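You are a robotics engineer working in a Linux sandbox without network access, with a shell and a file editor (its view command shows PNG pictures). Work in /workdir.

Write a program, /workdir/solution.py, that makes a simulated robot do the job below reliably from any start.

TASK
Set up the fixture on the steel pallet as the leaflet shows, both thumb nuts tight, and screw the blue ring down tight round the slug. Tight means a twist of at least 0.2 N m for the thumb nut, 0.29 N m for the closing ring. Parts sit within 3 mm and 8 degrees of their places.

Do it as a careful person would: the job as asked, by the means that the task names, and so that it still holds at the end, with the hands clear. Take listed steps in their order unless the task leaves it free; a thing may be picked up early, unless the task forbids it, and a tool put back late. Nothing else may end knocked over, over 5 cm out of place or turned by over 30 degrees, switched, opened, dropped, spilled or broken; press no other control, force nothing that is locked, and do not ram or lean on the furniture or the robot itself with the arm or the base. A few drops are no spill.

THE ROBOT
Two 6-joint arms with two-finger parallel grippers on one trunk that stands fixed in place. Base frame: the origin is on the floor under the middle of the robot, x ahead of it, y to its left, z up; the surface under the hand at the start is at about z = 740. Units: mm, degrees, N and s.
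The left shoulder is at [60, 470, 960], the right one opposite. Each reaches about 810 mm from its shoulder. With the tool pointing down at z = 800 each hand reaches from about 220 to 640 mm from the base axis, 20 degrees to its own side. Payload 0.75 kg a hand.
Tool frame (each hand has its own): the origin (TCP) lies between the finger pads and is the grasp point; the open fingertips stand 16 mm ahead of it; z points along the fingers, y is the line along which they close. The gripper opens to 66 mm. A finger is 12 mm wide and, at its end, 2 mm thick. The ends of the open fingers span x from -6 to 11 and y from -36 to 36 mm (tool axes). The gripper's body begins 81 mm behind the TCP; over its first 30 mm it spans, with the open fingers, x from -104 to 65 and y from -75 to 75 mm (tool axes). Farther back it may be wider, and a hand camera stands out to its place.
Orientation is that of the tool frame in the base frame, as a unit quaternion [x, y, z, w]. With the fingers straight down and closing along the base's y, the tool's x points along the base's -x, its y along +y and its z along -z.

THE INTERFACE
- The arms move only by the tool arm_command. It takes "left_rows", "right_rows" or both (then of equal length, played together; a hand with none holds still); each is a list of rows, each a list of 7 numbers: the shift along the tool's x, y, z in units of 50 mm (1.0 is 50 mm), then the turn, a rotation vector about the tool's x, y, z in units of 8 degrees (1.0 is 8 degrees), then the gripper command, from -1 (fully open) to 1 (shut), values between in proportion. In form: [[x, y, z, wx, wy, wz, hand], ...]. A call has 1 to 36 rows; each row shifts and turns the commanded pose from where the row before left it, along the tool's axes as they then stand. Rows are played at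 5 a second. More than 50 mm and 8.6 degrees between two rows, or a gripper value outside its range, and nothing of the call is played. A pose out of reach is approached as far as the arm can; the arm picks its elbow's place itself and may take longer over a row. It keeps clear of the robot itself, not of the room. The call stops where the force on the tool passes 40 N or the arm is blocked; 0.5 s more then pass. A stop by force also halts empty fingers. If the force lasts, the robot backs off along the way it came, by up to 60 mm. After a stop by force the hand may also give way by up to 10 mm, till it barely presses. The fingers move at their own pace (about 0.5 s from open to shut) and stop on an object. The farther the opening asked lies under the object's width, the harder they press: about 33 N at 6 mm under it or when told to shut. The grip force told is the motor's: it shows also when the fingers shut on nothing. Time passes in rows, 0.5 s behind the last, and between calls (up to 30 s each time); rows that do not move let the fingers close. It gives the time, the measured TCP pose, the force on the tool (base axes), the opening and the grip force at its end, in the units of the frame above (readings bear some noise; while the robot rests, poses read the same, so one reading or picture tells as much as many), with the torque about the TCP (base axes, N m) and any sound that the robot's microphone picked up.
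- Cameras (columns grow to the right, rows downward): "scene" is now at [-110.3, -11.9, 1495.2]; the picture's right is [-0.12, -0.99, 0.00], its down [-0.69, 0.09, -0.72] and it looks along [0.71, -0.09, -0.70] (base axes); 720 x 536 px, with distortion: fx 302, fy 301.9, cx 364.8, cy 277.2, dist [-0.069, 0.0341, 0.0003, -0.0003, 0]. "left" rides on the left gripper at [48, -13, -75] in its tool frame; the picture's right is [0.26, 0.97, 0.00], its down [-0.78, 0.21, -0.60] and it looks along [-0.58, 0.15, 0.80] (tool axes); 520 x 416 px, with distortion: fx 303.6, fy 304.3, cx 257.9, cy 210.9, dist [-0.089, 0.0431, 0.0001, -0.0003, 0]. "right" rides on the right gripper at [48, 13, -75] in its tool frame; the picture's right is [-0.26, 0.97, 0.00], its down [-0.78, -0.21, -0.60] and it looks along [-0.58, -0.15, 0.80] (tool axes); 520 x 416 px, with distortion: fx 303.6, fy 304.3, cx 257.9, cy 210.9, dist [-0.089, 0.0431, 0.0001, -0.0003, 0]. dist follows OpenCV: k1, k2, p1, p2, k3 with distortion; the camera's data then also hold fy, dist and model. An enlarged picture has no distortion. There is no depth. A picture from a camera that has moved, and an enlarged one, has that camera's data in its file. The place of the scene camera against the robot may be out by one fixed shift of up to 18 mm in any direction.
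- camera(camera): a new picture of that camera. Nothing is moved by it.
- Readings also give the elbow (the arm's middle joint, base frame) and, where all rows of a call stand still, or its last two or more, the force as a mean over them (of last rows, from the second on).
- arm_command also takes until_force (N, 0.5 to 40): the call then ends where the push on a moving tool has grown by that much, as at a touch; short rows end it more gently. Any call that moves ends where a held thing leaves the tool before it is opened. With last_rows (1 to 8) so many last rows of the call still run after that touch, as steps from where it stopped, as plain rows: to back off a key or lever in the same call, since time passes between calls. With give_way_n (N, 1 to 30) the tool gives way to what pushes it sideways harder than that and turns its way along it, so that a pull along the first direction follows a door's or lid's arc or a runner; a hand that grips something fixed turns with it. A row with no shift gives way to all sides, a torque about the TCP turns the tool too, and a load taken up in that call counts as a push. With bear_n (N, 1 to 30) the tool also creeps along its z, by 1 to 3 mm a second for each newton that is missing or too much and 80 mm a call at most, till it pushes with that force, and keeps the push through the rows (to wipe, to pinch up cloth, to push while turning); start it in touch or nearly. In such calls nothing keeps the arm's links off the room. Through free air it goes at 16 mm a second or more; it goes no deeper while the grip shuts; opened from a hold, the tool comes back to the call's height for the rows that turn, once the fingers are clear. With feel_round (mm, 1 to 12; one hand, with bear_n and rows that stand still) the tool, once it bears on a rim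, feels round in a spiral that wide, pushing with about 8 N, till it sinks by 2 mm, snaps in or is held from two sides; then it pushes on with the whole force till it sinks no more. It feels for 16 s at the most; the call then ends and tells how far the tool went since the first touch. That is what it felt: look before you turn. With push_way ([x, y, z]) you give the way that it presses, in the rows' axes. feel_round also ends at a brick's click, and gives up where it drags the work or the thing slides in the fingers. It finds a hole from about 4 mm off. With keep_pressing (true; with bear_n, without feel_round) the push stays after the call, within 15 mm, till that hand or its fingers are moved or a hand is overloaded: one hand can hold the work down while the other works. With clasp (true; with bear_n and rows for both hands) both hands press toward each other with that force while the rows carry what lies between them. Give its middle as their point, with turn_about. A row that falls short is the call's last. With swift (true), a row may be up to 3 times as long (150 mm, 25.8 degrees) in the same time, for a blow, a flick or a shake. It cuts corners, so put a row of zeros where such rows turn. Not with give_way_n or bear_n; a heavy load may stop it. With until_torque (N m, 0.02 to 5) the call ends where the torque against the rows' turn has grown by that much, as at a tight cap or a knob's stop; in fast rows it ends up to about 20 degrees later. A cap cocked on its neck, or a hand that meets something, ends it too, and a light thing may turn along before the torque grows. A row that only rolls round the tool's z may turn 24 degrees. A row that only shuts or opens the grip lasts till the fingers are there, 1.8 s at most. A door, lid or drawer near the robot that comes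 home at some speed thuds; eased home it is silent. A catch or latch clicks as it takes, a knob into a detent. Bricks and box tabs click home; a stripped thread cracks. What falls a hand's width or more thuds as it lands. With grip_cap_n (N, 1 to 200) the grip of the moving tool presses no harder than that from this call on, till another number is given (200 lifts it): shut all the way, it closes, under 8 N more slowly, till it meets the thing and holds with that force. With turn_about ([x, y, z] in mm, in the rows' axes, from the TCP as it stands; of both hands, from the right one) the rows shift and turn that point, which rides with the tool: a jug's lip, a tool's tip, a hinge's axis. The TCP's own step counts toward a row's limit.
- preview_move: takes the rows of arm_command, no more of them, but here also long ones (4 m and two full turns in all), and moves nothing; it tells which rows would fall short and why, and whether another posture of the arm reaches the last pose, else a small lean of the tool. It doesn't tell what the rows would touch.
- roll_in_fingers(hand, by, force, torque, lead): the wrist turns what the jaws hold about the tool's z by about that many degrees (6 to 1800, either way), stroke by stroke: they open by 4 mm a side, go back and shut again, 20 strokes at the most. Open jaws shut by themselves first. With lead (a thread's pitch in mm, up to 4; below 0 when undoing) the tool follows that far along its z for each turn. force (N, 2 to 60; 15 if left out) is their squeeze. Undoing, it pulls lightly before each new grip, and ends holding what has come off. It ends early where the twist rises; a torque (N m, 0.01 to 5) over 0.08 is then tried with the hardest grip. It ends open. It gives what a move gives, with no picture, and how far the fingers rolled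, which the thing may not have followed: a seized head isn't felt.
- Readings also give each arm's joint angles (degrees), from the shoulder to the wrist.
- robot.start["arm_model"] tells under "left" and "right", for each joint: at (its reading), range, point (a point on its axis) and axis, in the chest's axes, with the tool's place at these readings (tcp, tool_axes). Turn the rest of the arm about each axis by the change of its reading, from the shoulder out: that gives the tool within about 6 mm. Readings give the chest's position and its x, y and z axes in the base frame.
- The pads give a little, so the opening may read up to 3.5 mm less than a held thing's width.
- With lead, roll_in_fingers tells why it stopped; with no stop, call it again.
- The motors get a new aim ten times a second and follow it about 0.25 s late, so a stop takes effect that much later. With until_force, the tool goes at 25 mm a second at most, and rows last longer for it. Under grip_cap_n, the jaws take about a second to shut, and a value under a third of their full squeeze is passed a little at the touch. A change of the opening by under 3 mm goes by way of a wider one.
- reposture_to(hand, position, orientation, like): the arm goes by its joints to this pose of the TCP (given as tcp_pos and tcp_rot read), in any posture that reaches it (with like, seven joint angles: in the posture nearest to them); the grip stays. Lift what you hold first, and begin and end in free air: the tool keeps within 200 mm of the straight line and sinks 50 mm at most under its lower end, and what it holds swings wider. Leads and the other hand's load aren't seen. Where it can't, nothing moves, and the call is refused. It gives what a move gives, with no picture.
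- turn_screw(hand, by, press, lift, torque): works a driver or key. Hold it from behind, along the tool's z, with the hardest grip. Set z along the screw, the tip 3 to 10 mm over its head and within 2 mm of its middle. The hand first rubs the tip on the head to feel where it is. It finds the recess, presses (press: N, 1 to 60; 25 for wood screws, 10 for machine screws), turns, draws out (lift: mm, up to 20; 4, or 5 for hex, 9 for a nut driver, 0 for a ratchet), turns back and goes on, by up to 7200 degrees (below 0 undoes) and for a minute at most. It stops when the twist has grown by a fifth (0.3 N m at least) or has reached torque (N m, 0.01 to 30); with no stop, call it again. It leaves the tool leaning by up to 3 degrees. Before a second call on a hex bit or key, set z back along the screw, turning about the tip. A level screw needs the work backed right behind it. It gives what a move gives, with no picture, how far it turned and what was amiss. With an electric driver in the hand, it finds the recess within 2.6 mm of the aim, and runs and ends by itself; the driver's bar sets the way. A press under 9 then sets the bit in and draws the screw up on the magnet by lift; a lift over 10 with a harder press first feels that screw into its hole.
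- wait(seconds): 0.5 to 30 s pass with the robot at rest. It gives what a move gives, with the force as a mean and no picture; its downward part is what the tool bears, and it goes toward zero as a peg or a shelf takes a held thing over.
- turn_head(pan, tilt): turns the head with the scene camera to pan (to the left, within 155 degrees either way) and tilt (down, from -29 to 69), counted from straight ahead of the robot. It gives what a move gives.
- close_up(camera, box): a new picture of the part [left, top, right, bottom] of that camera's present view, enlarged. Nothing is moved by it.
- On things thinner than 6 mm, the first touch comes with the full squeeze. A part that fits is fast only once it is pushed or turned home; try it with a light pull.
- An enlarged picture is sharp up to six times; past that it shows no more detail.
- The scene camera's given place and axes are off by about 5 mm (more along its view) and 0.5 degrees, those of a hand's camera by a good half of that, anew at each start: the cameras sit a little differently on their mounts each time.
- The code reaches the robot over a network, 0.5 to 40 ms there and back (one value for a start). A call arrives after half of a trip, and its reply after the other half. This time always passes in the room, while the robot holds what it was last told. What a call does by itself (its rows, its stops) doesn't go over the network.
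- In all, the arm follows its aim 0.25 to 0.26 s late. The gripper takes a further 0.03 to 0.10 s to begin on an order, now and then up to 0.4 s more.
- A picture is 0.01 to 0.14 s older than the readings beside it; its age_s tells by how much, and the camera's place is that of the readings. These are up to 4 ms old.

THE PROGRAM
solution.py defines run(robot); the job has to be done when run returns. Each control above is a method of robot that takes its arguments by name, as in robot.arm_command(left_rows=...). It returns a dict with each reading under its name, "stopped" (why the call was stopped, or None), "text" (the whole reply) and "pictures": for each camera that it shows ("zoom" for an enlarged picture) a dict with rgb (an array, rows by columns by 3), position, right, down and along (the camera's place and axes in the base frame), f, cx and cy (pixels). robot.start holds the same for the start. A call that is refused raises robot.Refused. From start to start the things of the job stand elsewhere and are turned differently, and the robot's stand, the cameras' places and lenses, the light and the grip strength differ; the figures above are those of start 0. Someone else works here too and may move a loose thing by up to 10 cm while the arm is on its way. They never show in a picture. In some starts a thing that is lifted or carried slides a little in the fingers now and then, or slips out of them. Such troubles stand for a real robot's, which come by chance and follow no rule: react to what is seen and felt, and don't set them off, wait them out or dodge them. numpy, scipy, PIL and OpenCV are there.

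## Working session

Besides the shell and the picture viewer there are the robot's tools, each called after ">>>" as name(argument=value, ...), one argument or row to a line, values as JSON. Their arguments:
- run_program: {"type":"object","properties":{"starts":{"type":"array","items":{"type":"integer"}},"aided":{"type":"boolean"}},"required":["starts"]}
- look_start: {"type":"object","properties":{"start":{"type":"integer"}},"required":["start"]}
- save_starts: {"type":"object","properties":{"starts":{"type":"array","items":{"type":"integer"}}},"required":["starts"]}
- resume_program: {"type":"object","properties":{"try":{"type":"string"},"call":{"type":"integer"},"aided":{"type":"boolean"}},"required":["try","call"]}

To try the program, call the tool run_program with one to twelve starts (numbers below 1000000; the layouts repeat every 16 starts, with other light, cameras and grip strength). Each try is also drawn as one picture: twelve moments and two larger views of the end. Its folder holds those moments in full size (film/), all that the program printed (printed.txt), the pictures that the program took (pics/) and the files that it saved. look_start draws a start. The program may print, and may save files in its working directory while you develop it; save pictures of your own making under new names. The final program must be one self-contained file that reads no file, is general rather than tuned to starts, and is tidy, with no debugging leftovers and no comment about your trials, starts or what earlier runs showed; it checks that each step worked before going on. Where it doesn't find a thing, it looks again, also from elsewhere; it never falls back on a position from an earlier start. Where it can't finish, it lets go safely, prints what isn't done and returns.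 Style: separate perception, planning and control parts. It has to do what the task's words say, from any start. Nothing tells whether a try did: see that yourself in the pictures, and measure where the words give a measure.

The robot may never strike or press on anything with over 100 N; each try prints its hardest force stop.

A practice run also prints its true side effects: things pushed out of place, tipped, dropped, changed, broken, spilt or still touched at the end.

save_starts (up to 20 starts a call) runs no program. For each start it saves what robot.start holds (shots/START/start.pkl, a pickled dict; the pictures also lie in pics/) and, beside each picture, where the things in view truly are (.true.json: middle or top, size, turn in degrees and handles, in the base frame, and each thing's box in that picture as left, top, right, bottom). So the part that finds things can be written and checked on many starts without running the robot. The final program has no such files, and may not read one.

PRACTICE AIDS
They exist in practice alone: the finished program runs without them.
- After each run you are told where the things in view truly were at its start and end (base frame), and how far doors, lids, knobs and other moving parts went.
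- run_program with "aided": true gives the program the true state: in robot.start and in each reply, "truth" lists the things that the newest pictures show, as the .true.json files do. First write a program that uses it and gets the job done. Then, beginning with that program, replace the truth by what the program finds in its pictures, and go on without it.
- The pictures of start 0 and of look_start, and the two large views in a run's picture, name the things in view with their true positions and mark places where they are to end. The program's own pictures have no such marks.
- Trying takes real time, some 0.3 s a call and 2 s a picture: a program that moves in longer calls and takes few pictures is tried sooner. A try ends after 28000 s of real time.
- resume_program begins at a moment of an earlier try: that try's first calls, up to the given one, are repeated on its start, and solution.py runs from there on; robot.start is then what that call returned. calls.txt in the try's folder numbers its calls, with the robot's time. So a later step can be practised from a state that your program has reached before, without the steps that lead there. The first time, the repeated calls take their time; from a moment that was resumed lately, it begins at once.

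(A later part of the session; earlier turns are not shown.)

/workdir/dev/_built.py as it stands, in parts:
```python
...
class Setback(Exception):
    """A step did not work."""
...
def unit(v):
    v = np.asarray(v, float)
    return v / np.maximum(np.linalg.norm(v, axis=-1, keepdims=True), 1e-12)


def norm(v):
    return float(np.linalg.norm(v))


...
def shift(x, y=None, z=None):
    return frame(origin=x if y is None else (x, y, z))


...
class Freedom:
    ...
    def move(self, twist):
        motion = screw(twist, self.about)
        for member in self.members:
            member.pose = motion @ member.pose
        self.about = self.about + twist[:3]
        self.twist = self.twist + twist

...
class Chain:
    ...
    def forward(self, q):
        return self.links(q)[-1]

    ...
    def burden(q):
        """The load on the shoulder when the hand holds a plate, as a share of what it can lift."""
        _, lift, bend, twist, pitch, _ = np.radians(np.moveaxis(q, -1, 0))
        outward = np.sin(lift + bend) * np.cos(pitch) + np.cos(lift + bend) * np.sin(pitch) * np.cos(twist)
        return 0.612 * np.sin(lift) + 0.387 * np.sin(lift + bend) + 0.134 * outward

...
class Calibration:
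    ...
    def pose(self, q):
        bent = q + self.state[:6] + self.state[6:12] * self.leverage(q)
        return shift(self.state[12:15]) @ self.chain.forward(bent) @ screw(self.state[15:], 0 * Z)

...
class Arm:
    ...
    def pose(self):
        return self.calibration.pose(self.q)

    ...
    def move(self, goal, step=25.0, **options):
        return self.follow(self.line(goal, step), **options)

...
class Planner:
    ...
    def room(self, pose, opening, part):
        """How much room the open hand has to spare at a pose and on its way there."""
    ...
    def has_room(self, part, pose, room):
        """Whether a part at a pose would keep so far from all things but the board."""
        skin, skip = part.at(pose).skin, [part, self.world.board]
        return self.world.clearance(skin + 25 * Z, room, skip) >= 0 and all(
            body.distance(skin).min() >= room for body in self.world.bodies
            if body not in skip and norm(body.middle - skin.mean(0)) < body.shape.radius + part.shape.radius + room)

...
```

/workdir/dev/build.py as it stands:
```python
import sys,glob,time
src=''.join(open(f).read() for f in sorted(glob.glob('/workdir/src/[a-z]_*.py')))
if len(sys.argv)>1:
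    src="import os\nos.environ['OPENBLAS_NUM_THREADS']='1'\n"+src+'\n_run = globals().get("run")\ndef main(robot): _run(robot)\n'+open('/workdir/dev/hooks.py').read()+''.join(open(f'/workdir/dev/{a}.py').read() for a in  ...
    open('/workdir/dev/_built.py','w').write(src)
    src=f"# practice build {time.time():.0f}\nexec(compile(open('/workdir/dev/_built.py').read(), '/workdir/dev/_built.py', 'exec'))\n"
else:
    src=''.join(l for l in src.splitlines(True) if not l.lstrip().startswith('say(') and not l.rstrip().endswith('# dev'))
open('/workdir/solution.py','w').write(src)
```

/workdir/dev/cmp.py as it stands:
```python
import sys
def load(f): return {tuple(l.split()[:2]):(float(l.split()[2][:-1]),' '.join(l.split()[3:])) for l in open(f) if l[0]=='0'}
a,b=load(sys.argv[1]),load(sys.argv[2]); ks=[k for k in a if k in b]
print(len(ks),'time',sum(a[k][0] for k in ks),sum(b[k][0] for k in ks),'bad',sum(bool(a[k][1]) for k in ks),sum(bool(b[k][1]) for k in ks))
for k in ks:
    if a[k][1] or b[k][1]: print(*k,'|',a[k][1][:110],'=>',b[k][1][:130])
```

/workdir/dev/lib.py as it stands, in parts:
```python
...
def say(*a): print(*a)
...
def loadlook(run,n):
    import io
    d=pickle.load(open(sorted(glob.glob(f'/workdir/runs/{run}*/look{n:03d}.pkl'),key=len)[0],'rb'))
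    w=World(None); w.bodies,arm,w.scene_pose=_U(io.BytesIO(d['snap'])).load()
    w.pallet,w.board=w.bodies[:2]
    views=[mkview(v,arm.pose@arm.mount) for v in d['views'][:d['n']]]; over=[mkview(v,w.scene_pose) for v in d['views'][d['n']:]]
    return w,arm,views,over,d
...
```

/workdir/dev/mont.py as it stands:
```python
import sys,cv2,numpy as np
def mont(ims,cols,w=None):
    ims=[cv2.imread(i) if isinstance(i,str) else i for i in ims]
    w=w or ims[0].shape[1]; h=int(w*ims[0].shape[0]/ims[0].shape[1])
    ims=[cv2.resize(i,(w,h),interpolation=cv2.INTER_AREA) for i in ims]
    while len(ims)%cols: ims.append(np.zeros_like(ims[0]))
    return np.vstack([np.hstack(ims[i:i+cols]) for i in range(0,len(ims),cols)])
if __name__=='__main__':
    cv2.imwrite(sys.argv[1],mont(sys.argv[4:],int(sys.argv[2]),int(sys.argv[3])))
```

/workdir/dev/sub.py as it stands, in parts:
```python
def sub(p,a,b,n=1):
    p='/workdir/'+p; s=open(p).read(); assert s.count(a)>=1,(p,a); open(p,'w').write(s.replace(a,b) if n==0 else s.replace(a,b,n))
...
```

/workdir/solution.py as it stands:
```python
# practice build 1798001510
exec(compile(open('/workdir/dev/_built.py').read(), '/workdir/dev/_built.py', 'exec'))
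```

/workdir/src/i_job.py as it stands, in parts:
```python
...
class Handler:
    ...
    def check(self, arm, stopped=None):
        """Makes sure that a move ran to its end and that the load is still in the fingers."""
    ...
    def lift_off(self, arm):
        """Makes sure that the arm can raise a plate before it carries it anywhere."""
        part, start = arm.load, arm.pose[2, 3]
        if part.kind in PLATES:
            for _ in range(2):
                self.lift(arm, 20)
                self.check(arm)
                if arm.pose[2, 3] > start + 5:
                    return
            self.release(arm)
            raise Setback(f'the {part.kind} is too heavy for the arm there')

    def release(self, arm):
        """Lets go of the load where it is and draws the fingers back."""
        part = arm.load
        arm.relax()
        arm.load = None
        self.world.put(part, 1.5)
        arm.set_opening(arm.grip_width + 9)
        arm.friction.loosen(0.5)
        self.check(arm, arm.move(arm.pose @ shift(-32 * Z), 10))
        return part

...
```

View /workdir/v/a.png

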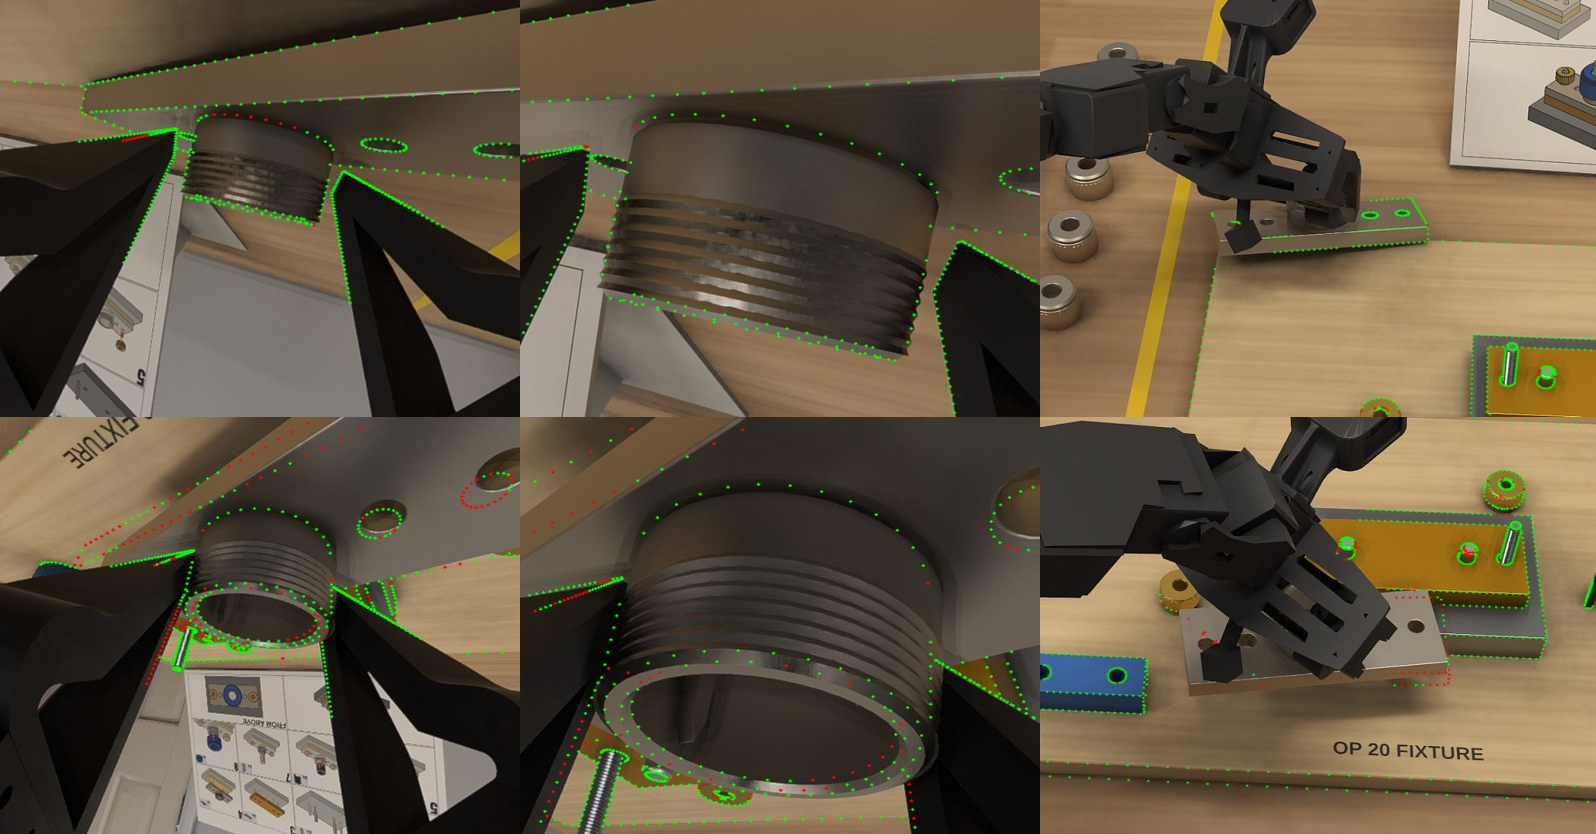

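```bash
cd /workdir/dev; python3 - <<'E'
from lib import *
np.set_printoptions(precision=1,suppress=True,linewidth=200)
run='039_start184'
w,arm,views,over,dd=loadlook(run,26)
d=pickle.load(open(f'/workdir/runs/{run}/log.pkl','rb')); rec=d['rec']
i=next(i for i,(n,kw,r) in enumerate(rec) if r.get('stopped') and 'blocked' in r['stopped'])
qs=np.delete(rec[i-1][2]['left_joint angles'],2)
for k,(side,q0,path,q,kw) in enumerate(d['moves']):
    if side=='left' and np.allclose(q0,qs,atol=.3):
        print(q0,q,arm.chain.forward(q)[:3,3])
        for p in path[:13]: print(p,arm.chain.forward(p)[:3,3],f'{arm.chain.burden(p):.2f}')
        s,q0,path,q,kw=d['moves'][k-1]; print('lift',q0,path[-1],q,arm.chain.forward(path[-1])[:3,3],arm.chain.forward(q)[:3,3])
E
sed -n '/^class Arm/,$p' ../src/g_arm.py | sed -n '/def command/,/def follow/p'
```

```text
    def command(self, aims, **options):
        """Plays aims; gives why the arm stopped early, if it did."""
        rows, stopped = self.rows(aims), None
        while rows and not stopped:
            reply = self.link.call('arm_command', **{f'{self.side}_rows': rows[:36]}, **options)
            stopped = reply['stopped'] or ('a pose was out of reach' if 'out of reach' in reply['text'] else None)
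            rows = rows[36:]
        self.aim = aims[-1]
        if stopped:
            self.forget_aim()
        return stopped

    def forget_aim(self):
        self.aim = self.q.copy()
        self.friction.loosen(1.0)

    def lead(self, path):
        """The aims that take the joints through a path, and the way that each joint moves last."""
        way, turned, aims = np.zeros(6), self.q, []
        for q in path:
            moves = np.where(way * (q - turned) > 0, True, np.abs(q - turned) > np.where(way, 0.1, 0.03))
            way, turned = np.where(moves, np.sign(q - turned), way), np.where(moves, q, turned)
            aims.append(turned + way * self.friction.play)
        return aims, way, turned

    def follow(self, path, **options):
```

```bash
cd /workdir/dev; python3 - <<'E'
from lib import *
np.set_printoptions(precision=1,suppress=True,linewidth=200)
run='039_start184'
w,arm,views,over,dd=loadlook(run,26)
d=pickle.load(open(f'/workdir/runs/{run}/log.pkl','rb')); rec=d['rec']
ks=[k for k,m in enumerate(d['moves']) if m[0]=='left' and abs(m[1][0]-30.6)<1.5 and len(m[2])>10 and m[2][-1][0]>50]
for k in ks[:1]:
    side,q0,path,q,kw=d['moves'][k]
    print(q0,q,arm.chain.forward(q)[:3,3])
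    for p in path[:13]: print(p,arm.chain.forward(p)[:3,3],f'{arm.chain.burden(p):.2f}')
    s,q0,path,q,kw=d['moves'][k-1]; print('lift',q0,path[-1],q,arm.chain.forward(path[-1])[:3,3],arm.chain.forward(q)[:3,3])
print([ (m[0],m[1].round()) for m in d['moves'] if m[0]=='left'][-20:] if not ks else '')
E
```

```text
[('left', array([-54.,  50.,  74.,  33.,   9., -43.])), ('left', array([-54.,  50.,  74.,  32.,   8., -42.])), ('left', array([-54.,  50.,  74.,  31.,   9., -41.])), ('left', array([-54.,  50.,  73.,  31.,   9., -41.])), ('left', array([-54.,  50.,  74.,  31.,   9., -40.])), ('left', array([-54.,  51.,  74.,  37.,   8., -47.])), ('left', array([-54.,  49.,  74.,  30.,   9., -40.])), ('left', array([-54.,  50.,  74.,  34.,   9., -43.])), ('left', array([-54.,  50.,  74.,  34.,   8., -44.])), ('left', array([-54.,  50.,  74.,  35.,   8., -44.])), ('left', array([-54.,  50.,  74.,  35.,   8., -45.])), ('left', array([-54.,  50.,  74.,  35.,   8., -45.])), ('left', array([-54.,  50.,  74.,  35.,   8., -45.])), ('left', array([-54.,  50.,  74.,  34.,   8., -44.])), ('left', array([-54.,  51.,  75.,  43.,   6., -54.])), ('left', array([-54.,  49.,  75.,  40.,   7., -49.])), ('left', array([-54.,  44.,  73.,  24.,  13., -34.])), ('left', array([ -73.,   68.,   50.,   45.,   77., -121.])), ('left', array([ -74.,   72.,   48.,   48.,   79., -123.])), ('left', array([ -76.,   71.,   45.,   47.,   83., -122.]))]
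```

```bash
cd /workdir/dev; python3 - <<'E'
from lib import *
np.set_printoptions(precision=1,suppress=True,linewidth=200)
run='039_start184'
w,arm,views,over,dd=loadlook(run,26)
d=pickle.load(open(f'/workdir/runs/{run}/log.pkl','rb')); rec=d['rec']
ks=[k for k,m in enumerate(d['moves']) if m[0]=='left' and abs(m[3][1]-51.4)<.2 and abs(m[3][2]-65.4)<.2]
for k in ks[:1]:
    side,q0,path,q,kw=d['moves'][k]
    print(q0,q,arm.chain.forward(q)[:3,3])
    for p in path[:13]: print(p,arm.chain.forward(p)[:3,3],f'{arm.chain.burden(p):.2f}')
    s,q0,path,q,kw=d['moves'][k-1]; print('lift',q0,path[-1],q,arm.chain.forward(path[-1])[:3,3],arm.chain.forward(q)[:3,3],arm.chain.burden(q))
E
```

```text
[-53.8  52.4  65.7  10.   20.9 -20. ] [-53.8  51.4  65.5   8.4  22.7 -18. ] [445.2 -37.  864.3]
[-53.8  52.2  65.7   9.8  21.3 -19.6] [447.1 -37.3 857.5] 0.91
[-53.7  51.6  65.5   9.2  22.3 -18.9] [446.6 -36.6 862.5] 0.91
[-53.7  51.3  65.4   8.9  22.8 -18.5] [446.3 -36.3 865.2] 0.91
[-53.7  51.2  65.4   8.8  23.  -18.4] [446.2 -36.1 866.2] 0.91
lift [-53.6  51.9  65.    7.3  23.  -16.7] [-53.6  51.9  65.    8.1  23.  -17.3] [-53.6  51.8  65.    8.1  23.  -17.2] [446.7 -36.4 861. ] [446.9 -36.4 861.3] 0.9130420402769861
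```

```bash
cd /workdir/dev; python3 - <<'E'
from lib import *
np.set_printoptions(precision=1,suppress=True,linewidth=200)
run='039_start184'
w,arm,views,over,dd=loadlook(run,26)
d=pickle.load(open(f'/workdir/runs/{run}/log.pkl','rb')); rec=d['rec']
ks=[k for k,m in enumerate(d['moves']) if m[0]=='left' and norm(arm.chain.forward(m[1])[:3,3]-(619,105,802))<14 and len(m[2])>12]
for k in ks[:1]:
    side,q0,path,q,kw=d['moves'][k]
    print(q0,q,arm.chain.forward(q)[:3,3])
    for p in path[:12]: print(p,arm.chain.forward(p)[:3,3],f'{arm.chain.burden(p):.2f}')
    s,q0,path,q,kw=d['moves'][k-1]; print('lift',q0,path[-1],q,arm.chain.forward(path[-1])[:3,3],arm.chain.forward(q)[:3,3],arm.chain.burden(q))
E
sed -n 1,75p ../src/f_kinematics.py | sed -n '/def solve/,/def slack/p'; grep -n "joint angles" ../src/*.py
```

```text
[-30.6  64.5  52.3 -19.7  25.9   5.9] [-42.7  62.6  54.1   0.2  29.5 -13.2] [538.7  29.5 799.8]
[-30.6  61.8  52.1 -18.3  28.7   4.3] [618.9 104.9 828.9] 0.98
[-31.7  61.2  52.3 -16.7  29.    2.5] [612.2  96.3 832.9] 0.97
[-34.3  60.2  52.8 -13.3  29.3  -1.2] [596.7  77.4 838.8] 0.97
[-36.9  59.9  53.5 -10.   28.8  -4.7] [579.8  58.2 837.6] 0.97
[-39.6  59.6  54.2  -6.7  28.3  -8.2] [562.2  39.6 836.6] 0.96
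[-42.2  58.8  54.7  -3.5  28.5 -11.6] [544.7  22.4 841.4] 0.96
[-44.3  57.2  54.7  -1.1  30.  -14.3] [529.7   8.5 856.3] 0.96
[-46.1  55.6  54.3   0.7  32.  -16.1] [516.9  -3.  873.8] 0.95
[-48.2  54.5  54.4   2.9  32.9 -18.4] [501.5 -15.8 883.2] 0.95
[-50.7  53.8  54.7   5.4  33.2 -21. ] [482.5 -30.7 889.2] 0.94
[-53.4  53.4  55.5   8.2  32.8 -23.8] [462.  -45.7 889.4] 0.94
[-56.   53.   56.1  10.8  32.6 -26.6] [441.4 -59.7 891.6] 0.94
lift [-30.6  65.5  51.9 -20.4  24.2   6.7] [-30.6  63.4  52.  -19.3  26.2   5.4] [-30.6  64.5  52.3 -19.7  25.9   5.9] [622.8 103.5 816.6] [619.3 105.5 801.8] 0.980395461134631
    def solve(self, poses, elbow_offset=0.0):
        """Joint angles of poses; one out of reach is approached as far as the arm can."""
        (upper, fore, _), wrist = self.lengths, self.wrist(poses)
        x, y, z = np.moveaxis(wrist, -1, 0)
        cosine = (x * x + y * y + z * z - upper ** 2 - fore ** 2) / (2 * upper * fore)
        bend = np.maximum(np.arccos(np.clip(cosine, -1, 1)), np.radians(self.least_bend(wrist) + elbow_offset))
        lift = np.arctan2(np.hypot(x, y), z) - np.arctan2(fore * np.sin(bend), upper + fore * np.cos(bend))
        waist, slope = np.arctan2(y, x), lift + bend
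        row_x, row_y, row_z = np.moveaxis(poses[..., :3, :3], (-2, -1), (0, 1))
        out, side = np.cos(waist) * row_x + np.sin(waist) * row_y, np.cos(waist) * row_y - np.sin(waist) * row_x
        below, ahead = np.cos(slope) * out - np.sin(slope) * row_z, np.sin(slope) * out + np.cos(slope) * row_z
        return np.degrees(np.stack([waist, lift, bend, np.arctan2(side[2], below[2]), np.arccos(np.clip(ahead[2], -1, 1)),
                                    np.arctan2(ahead[1], -ahead[0])], -1))
../src/g_arm.py:106:        q = self.chain.from_reading(reading[f'{self.side}_joint angles'])
../src/g_arm.py:148:        """Rows of arm_command that take the aim through these joint angles."""
../src/g_arm.py:221:        """The joint angles after sinking by the shoulder alone, which leaves the other joints at rest."""
```

```bash
cd /workdir/dev; python3 - <<'E'
from lib import *
np.set_printoptions(precision=1,suppress=True,linewidth=200)
w,arm,views,over,dd=loadlook('039_start184',26)
for f in sorted(glob.glob('/workdir/runs/03[4-79]_*/log.pkl')):
    d=pickle.load(open(f,'rb')); out=[]
    for side,q0,path,q,kw in d['moves']:
        lag=q[1]-path[-1][1]
        if 0.9<lag and path[-1][1]<q0[1]-1: out.append(f'{side[0]} b{arm.chain.burden(q):.3f} want{q0[1]-path[-1][1]:.1f} got{q0[1]-q[1]:.1f} n{len(path)}')
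    if out: s=int(f.split('start')[-1].split('/')[0]); print(f.split('/')[-2],'L',s%16,'|'.join(out[:5]))
E
```

```text
034_start117 L 5 l b0.927 want1.6 got0.7 n4|l b0.868 want10.8 got9.8 n19|r b0.929 want3.9 got3.0 n5
034_start118 L 6 l b0.740 want2.4 got1.4 n4|l b0.943 want2.1 got1.2 n4|r b0.868 want1.6 got0.7 n5
034_start120 L 8 r b0.867 want1.9 got0.9 n4|l b0.978 want2.2 got0.6 n4|r b0.877 want13.5 got12.6 n22
034_start122 L 10 l b0.943 want2.8 got1.8 n6|l b0.827 want2.1 got1.1 n4
035_start108 L 12 r b0.861 want1.6 got0.6 n5
035_start136 L 8 r b0.934 want2.2 got1.2 n5|l b0.696 want3.0 got1.9 n4|r b0.870 want1.9 got0.2 n4|l b0.977 want2.1 got0.7 n4|r b0.866 want1.6 got0.6 n5
035_start142 L 14 l b0.975 want2.1 got1.0 n4|l b0.887 want1.3 got0.3 n5
036_start150 L 6 l b0.874 want1.7 got0.7 n7|r b0.873 want1.6 got0.6 n5
036_start151 L 7 l b0.915 want1.9 got1.0 n4
036_start152 L 8 r b0.935 want2.2 got1.2 n5|r b0.867 want1.9 got0.6 n4|l b0.978 want2.1 got0.8 n4
036_start154 L 10 r b0.925 want1.8 got0.7 n5
036_start155 L 11 l b0.809 want2.0 got0.9 n4
036_start158 L 14 r b0.945 want1.0 got-0.0 n6|l b0.885 want1.4 got0.1 n7|r b0.758 want16.0 got8.3 n11
036_start161 L 1 l b0.770 want2.3 got1.1 n4
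037_start162 L 2 r b0.927 want12.4 got11.3 n52
037_start164 L 4 r b0.977 want5.9 got4.9 n24
037_start165 L 5 l b0.927 want2.4 got1.3 n6|l b0.928 want1.6 got0.4 n4
037_start168 L 8 r b0.866 want1.9 got0.5 n4|l b0.979 want2.1 got1.1 n4|l b0.960 want6.7 got2.0 n20|l b0.952 want4.3 got3.3 n7
037_start172 L 12 l b0.953 want2.1 got0.9 n4
037_start174 L 14 l b0.975 want2.0 got0.8 n4
039_start184 L 8 r b0.911 want1.8 got0.9 n7|l b0.980 want2.1 got1.0 n4|l b0.963 want7.0 got1.9 n20|l b0.955 want4.3 got3.1 n7
039_start185 L 9 l b0.899 want1.7 got0.7 n7|l b0.965 want1.8 got0.9 n4|l b0.963 want1.8 got0.7 n4|r b0.956 want1.1 got0.2 n2
039_start186 L 10 l b0.939 want3.0 got1.9 n6
039_start188 L 12 r b0.909 want2.2 got0.7 n7|l b0.963 want1.3 got0.0 n1
039_start190 L 14 l b0.854 want6.9 got6.0 n21|l b0.976 want2.1 got0.9 n4|l b0.949 want1.8 got0.8 n4
039_start191 L 15 r b0.955 want2.6 got1.6 n6
```

```bash
cd /workdir/dev; python3 - <<'E'
from sub import *
sub('src/i_job.py',"""                if arm.pose[2, 3] > start + 5:
                    return
            self.release(arm)
            raise Setback(f'the {part.kind} is too heavy for the arm there')
""","""                if arm.pose[2, 3] > start + 5:
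                    return self.draw_in(arm)
            self.release(arm)
            raise Setback(f'the {part.kind} is too heavy for the arm there')

    def draw_in(self, arm):
        \"\"\"Brings a plate nearer to a shoulder that would otherwise stall in raising it.\"\"\"
        part, way = arm.load, unit((arm.chain.shoulder - arm.pose[:3, 3]) * (1, 1, 0))
        moves = [shift(length * way) for length in (20, 40)]
        if arm.chain.burden(arm.q) > 0.965 and all(
                self.planner.has_room(part, move @ part.pose, 6)
                and self.planner.room(move @ arm.pose, round(arm.width), part) > 0 for move in moves):
            self.check(arm, arm.move(shift(25 * Z) @ moves[-1] @ arm.pose, 8))
            say('   draw in', arm.pose[:3, 3], arm.chain.burden(arm.q))
""")
E
export OPENBLAS_NUM_THREADS=1
(nohup python3 t36.py 0 2 024 025 026 027 030 > /tmp/r5a.txt 2>&1 &) ; (nohup python3 t36.py 1 2 024 025 026 027 030 > /tmp/r5b.txt 2>&1 &)
cd /workdir; for s in 184 188; do grep -B14 "does not go in" runs/039_start$s/log.txt | sed -E 's/ +/ /g' | cut -c1-170; echo; done
```

```text
PLAN nut left cost 1.19 lean -20 depth 4 seat True [434.3 37.31 766.73] [-0. 0. 1.] [449.77 -43.62 806. ] [-0. 0. 1.]
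 look38 c268 t380 l d [ 1.4 0.2 0.7 -0.1 -0.2 0.1] q0.82 nut0.80 0.6s
 look39 c271 t383 l d [ 0. 0.1 -0.5 0. 0. -0. ] q0.85 nut0.89 0.3s
 look40 c278 t390 l d [-2.1 -0.5 0.5 0.1 0.1 -0.1] q0.85 nut0.89 hold [ 0. 0.2 -0. -0.3 0.1 0.3] 1.3s
 look41 c282 t394 l d [ 0.2 0. 0.1 0. -0. 0. ] q0.87 nut0.90 hold [ 0.2 -0. -0.3 -0. 0.2 0. ] 1.0s
 enter nut miss 1.0 from 3.1 to -2.8 [ 1.81 -2.45] [ 0.6 -0.2 5. ]
 look42 c295 t409 l d [ 0. 0.1 -0.1 0. -0. -0. ] q0.87 nut0.89 hold [ 2.9 0. -1.8 0.1 17.3 -0.2] 1.8s
 look43 c299 t413 l d [ 0.7 -0.4 0.1 -0.1 -0. 0.1] q0.76 nut0.86 hold [ 0.1 -0. -0.1 0. 0.3 -0.1] 1.2s
 enter nut miss 0.7 from 4.1 to -2.2 [ 1.04 -1.98] [-2.3 3.1 8.2]
 look44 c309 t424 l d [ 0.1 0.4 -0.2 0.1 0. 0. ] q0.78 nut0.86 hold [ 1.2 0. -1.4 -0.1 8.6 0.1] 1.2s
 look45 c313 t428 l d [-0.6 -0.1 -0.4 0. 0.1 -0.1] q0.74 nut0.83 hold [ 0.1 -0.1 -0.1 0. 0.1 -0.1] 1.2s
 enter nut miss 0.6 from 2.6 to -1.0 [ 0.5 -0.71] [-3.8 5. 8.3]
 look46 c326 t442 l d [-0.2 -0. -0.2 0. 0. -0. ] q0.75 nut0.88 hold [ 0.2 0. -0.3 0. 1.6 -0.1] 1.2s
 enter nut miss 1.2 from 4.2 to -0.9 [ 1.15 -1.68] [-5.2 5.3 6.8]
SETBACK a thumb nut does not go in

PLAN nut right cost 10.68 lean -20 depth 4 seat True [ 400.2 -157.37 769.58] [-0.61 0.29 0.74] [394.09 10.81 806. ] [-0. 0. 1.]
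 look37 c277 t410 r d [ 0.3 -1.4 -0.2 -0.5 0. 0.1] q0.77 jaw0.90 nut0.79 1.6s
 look38 c281 t417 r d [ 0.1 -0.1 0. 0. 0. 0. ] q0.79 jaw0.89 nut0.84![-2 -2 1]t43/44 1.1s
 look39 c287 t425 r d [ 0.1 1.3 0. 0.2 -0.2 -0.1] q0.89 nut0.83 hold [-0.3 -0.1 0.1 0.4 -0.4 -0.3] 1.3s
 look40 c291 t428 r d [-0.2 -0.2 -0.1 -0. 0. -0. ] q0.90 nut0.83 hold [ 0.1 -0. -0.1 0.1 0. -0.1] 1.0s
 enter nut miss 0.8 from 4.4 to 0.6 [2.3 3.47] [-1.2 -0.9 6.8]
 look41 c298 t435 r d [ 0.1 0.1 0.1 0. -0. -0. ] q0.89 nut0.82 hold [ 0.3 0. -0.2 -0. 1.1 0. ] 1.1s
 enter nut miss 1.4 from 3.5 to 0.5 [3.81 3.19] [-2.1 -4. 8.9]
 look42 c313 t452 r d [-0.1 -0. 0.1 -0. 0. -0. ] q0.89 nut0.84 hold [ 0.7 0.1 -0.6 -0.3 2.7 0.3] 1.0s
 enter nut miss 2.2 from 3.9 to -1.8 [1.49 2.44] [-3.2 -4. 7.1]
 look43 c337 t479 r d [ 0.1 -0.1 -0.3 -0. -0. 0. ] q0.89 nut0.87 hold [ 2.2 0.1 -1.4 -0.4 11.4 0.6] 1.0s
 look44 c341 t482 r d [ 0.2 -0.1 -0.4 -0.1 0. -0. ] q0.89 nut0.86 hold [ 0.1 0. -0.2 -0.1 0.3 0.1] 1.0s
 enter nut miss 1.2 from 3.8 to -1.4 [1.12 2.14] [-3.2 -3.6 7.6]
 look45 c351 t493 r d [ 0. -0.1 -0.1 -0. 0. -0. ] q0.90 nut0.86 hold [ 1.1 -0. -1.2 -0.1 6.2 0. ] 1.1s
SETBACK a thumb nut does not go in
```

```bash
cd /workdir/dev; for i in $(seq 112); do pgrep -f t36.py >/dev/null || break; sleep 5; done; cat /tmp/r5[ab].txt | wc -l
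```

```text
94
```

```bash
cd /workdir/dev; for i in $(seq 112); do pgrep -f t36.py >/dev/null || break; sleep 5; done; cat /tmp/r5[ab].txt > /tmp/r5.txt; python3 cmp.py /tmp/r4.txt /tmp/r5.txt | grep -v "missing \['ring'\] => missing \['ring'\]"; cd ..; python3 dev/build.py -
```

```text
139 time 1265.0 1284.0 bad 20 20
025_start32 6 | missing ['jaw'] => missing ['jaw']
030_start65 5 | jaw0.92[ 7. -4. 5.]t85/90@[477.0, -159.0, 766.0] => jaw0.92[ 7. -4. 5.]t85/90@[477.0, -159.0, 766.0]
024_start18 2 | nut0.54[-17. 7. 18.]t48/45@[622.0, -308.0, 751.0] => nut0.54[-17. 7. 18.]t48/45@[622.0, -308.0, 751.0]
026_start40 2 | pin0.56[-12. 1. 15.]t0/0@[450.0, -62.0, 784.0] => pin0.56[-12. 1. 15.]t0/0@[450.0, -62.0, 784.0]
```

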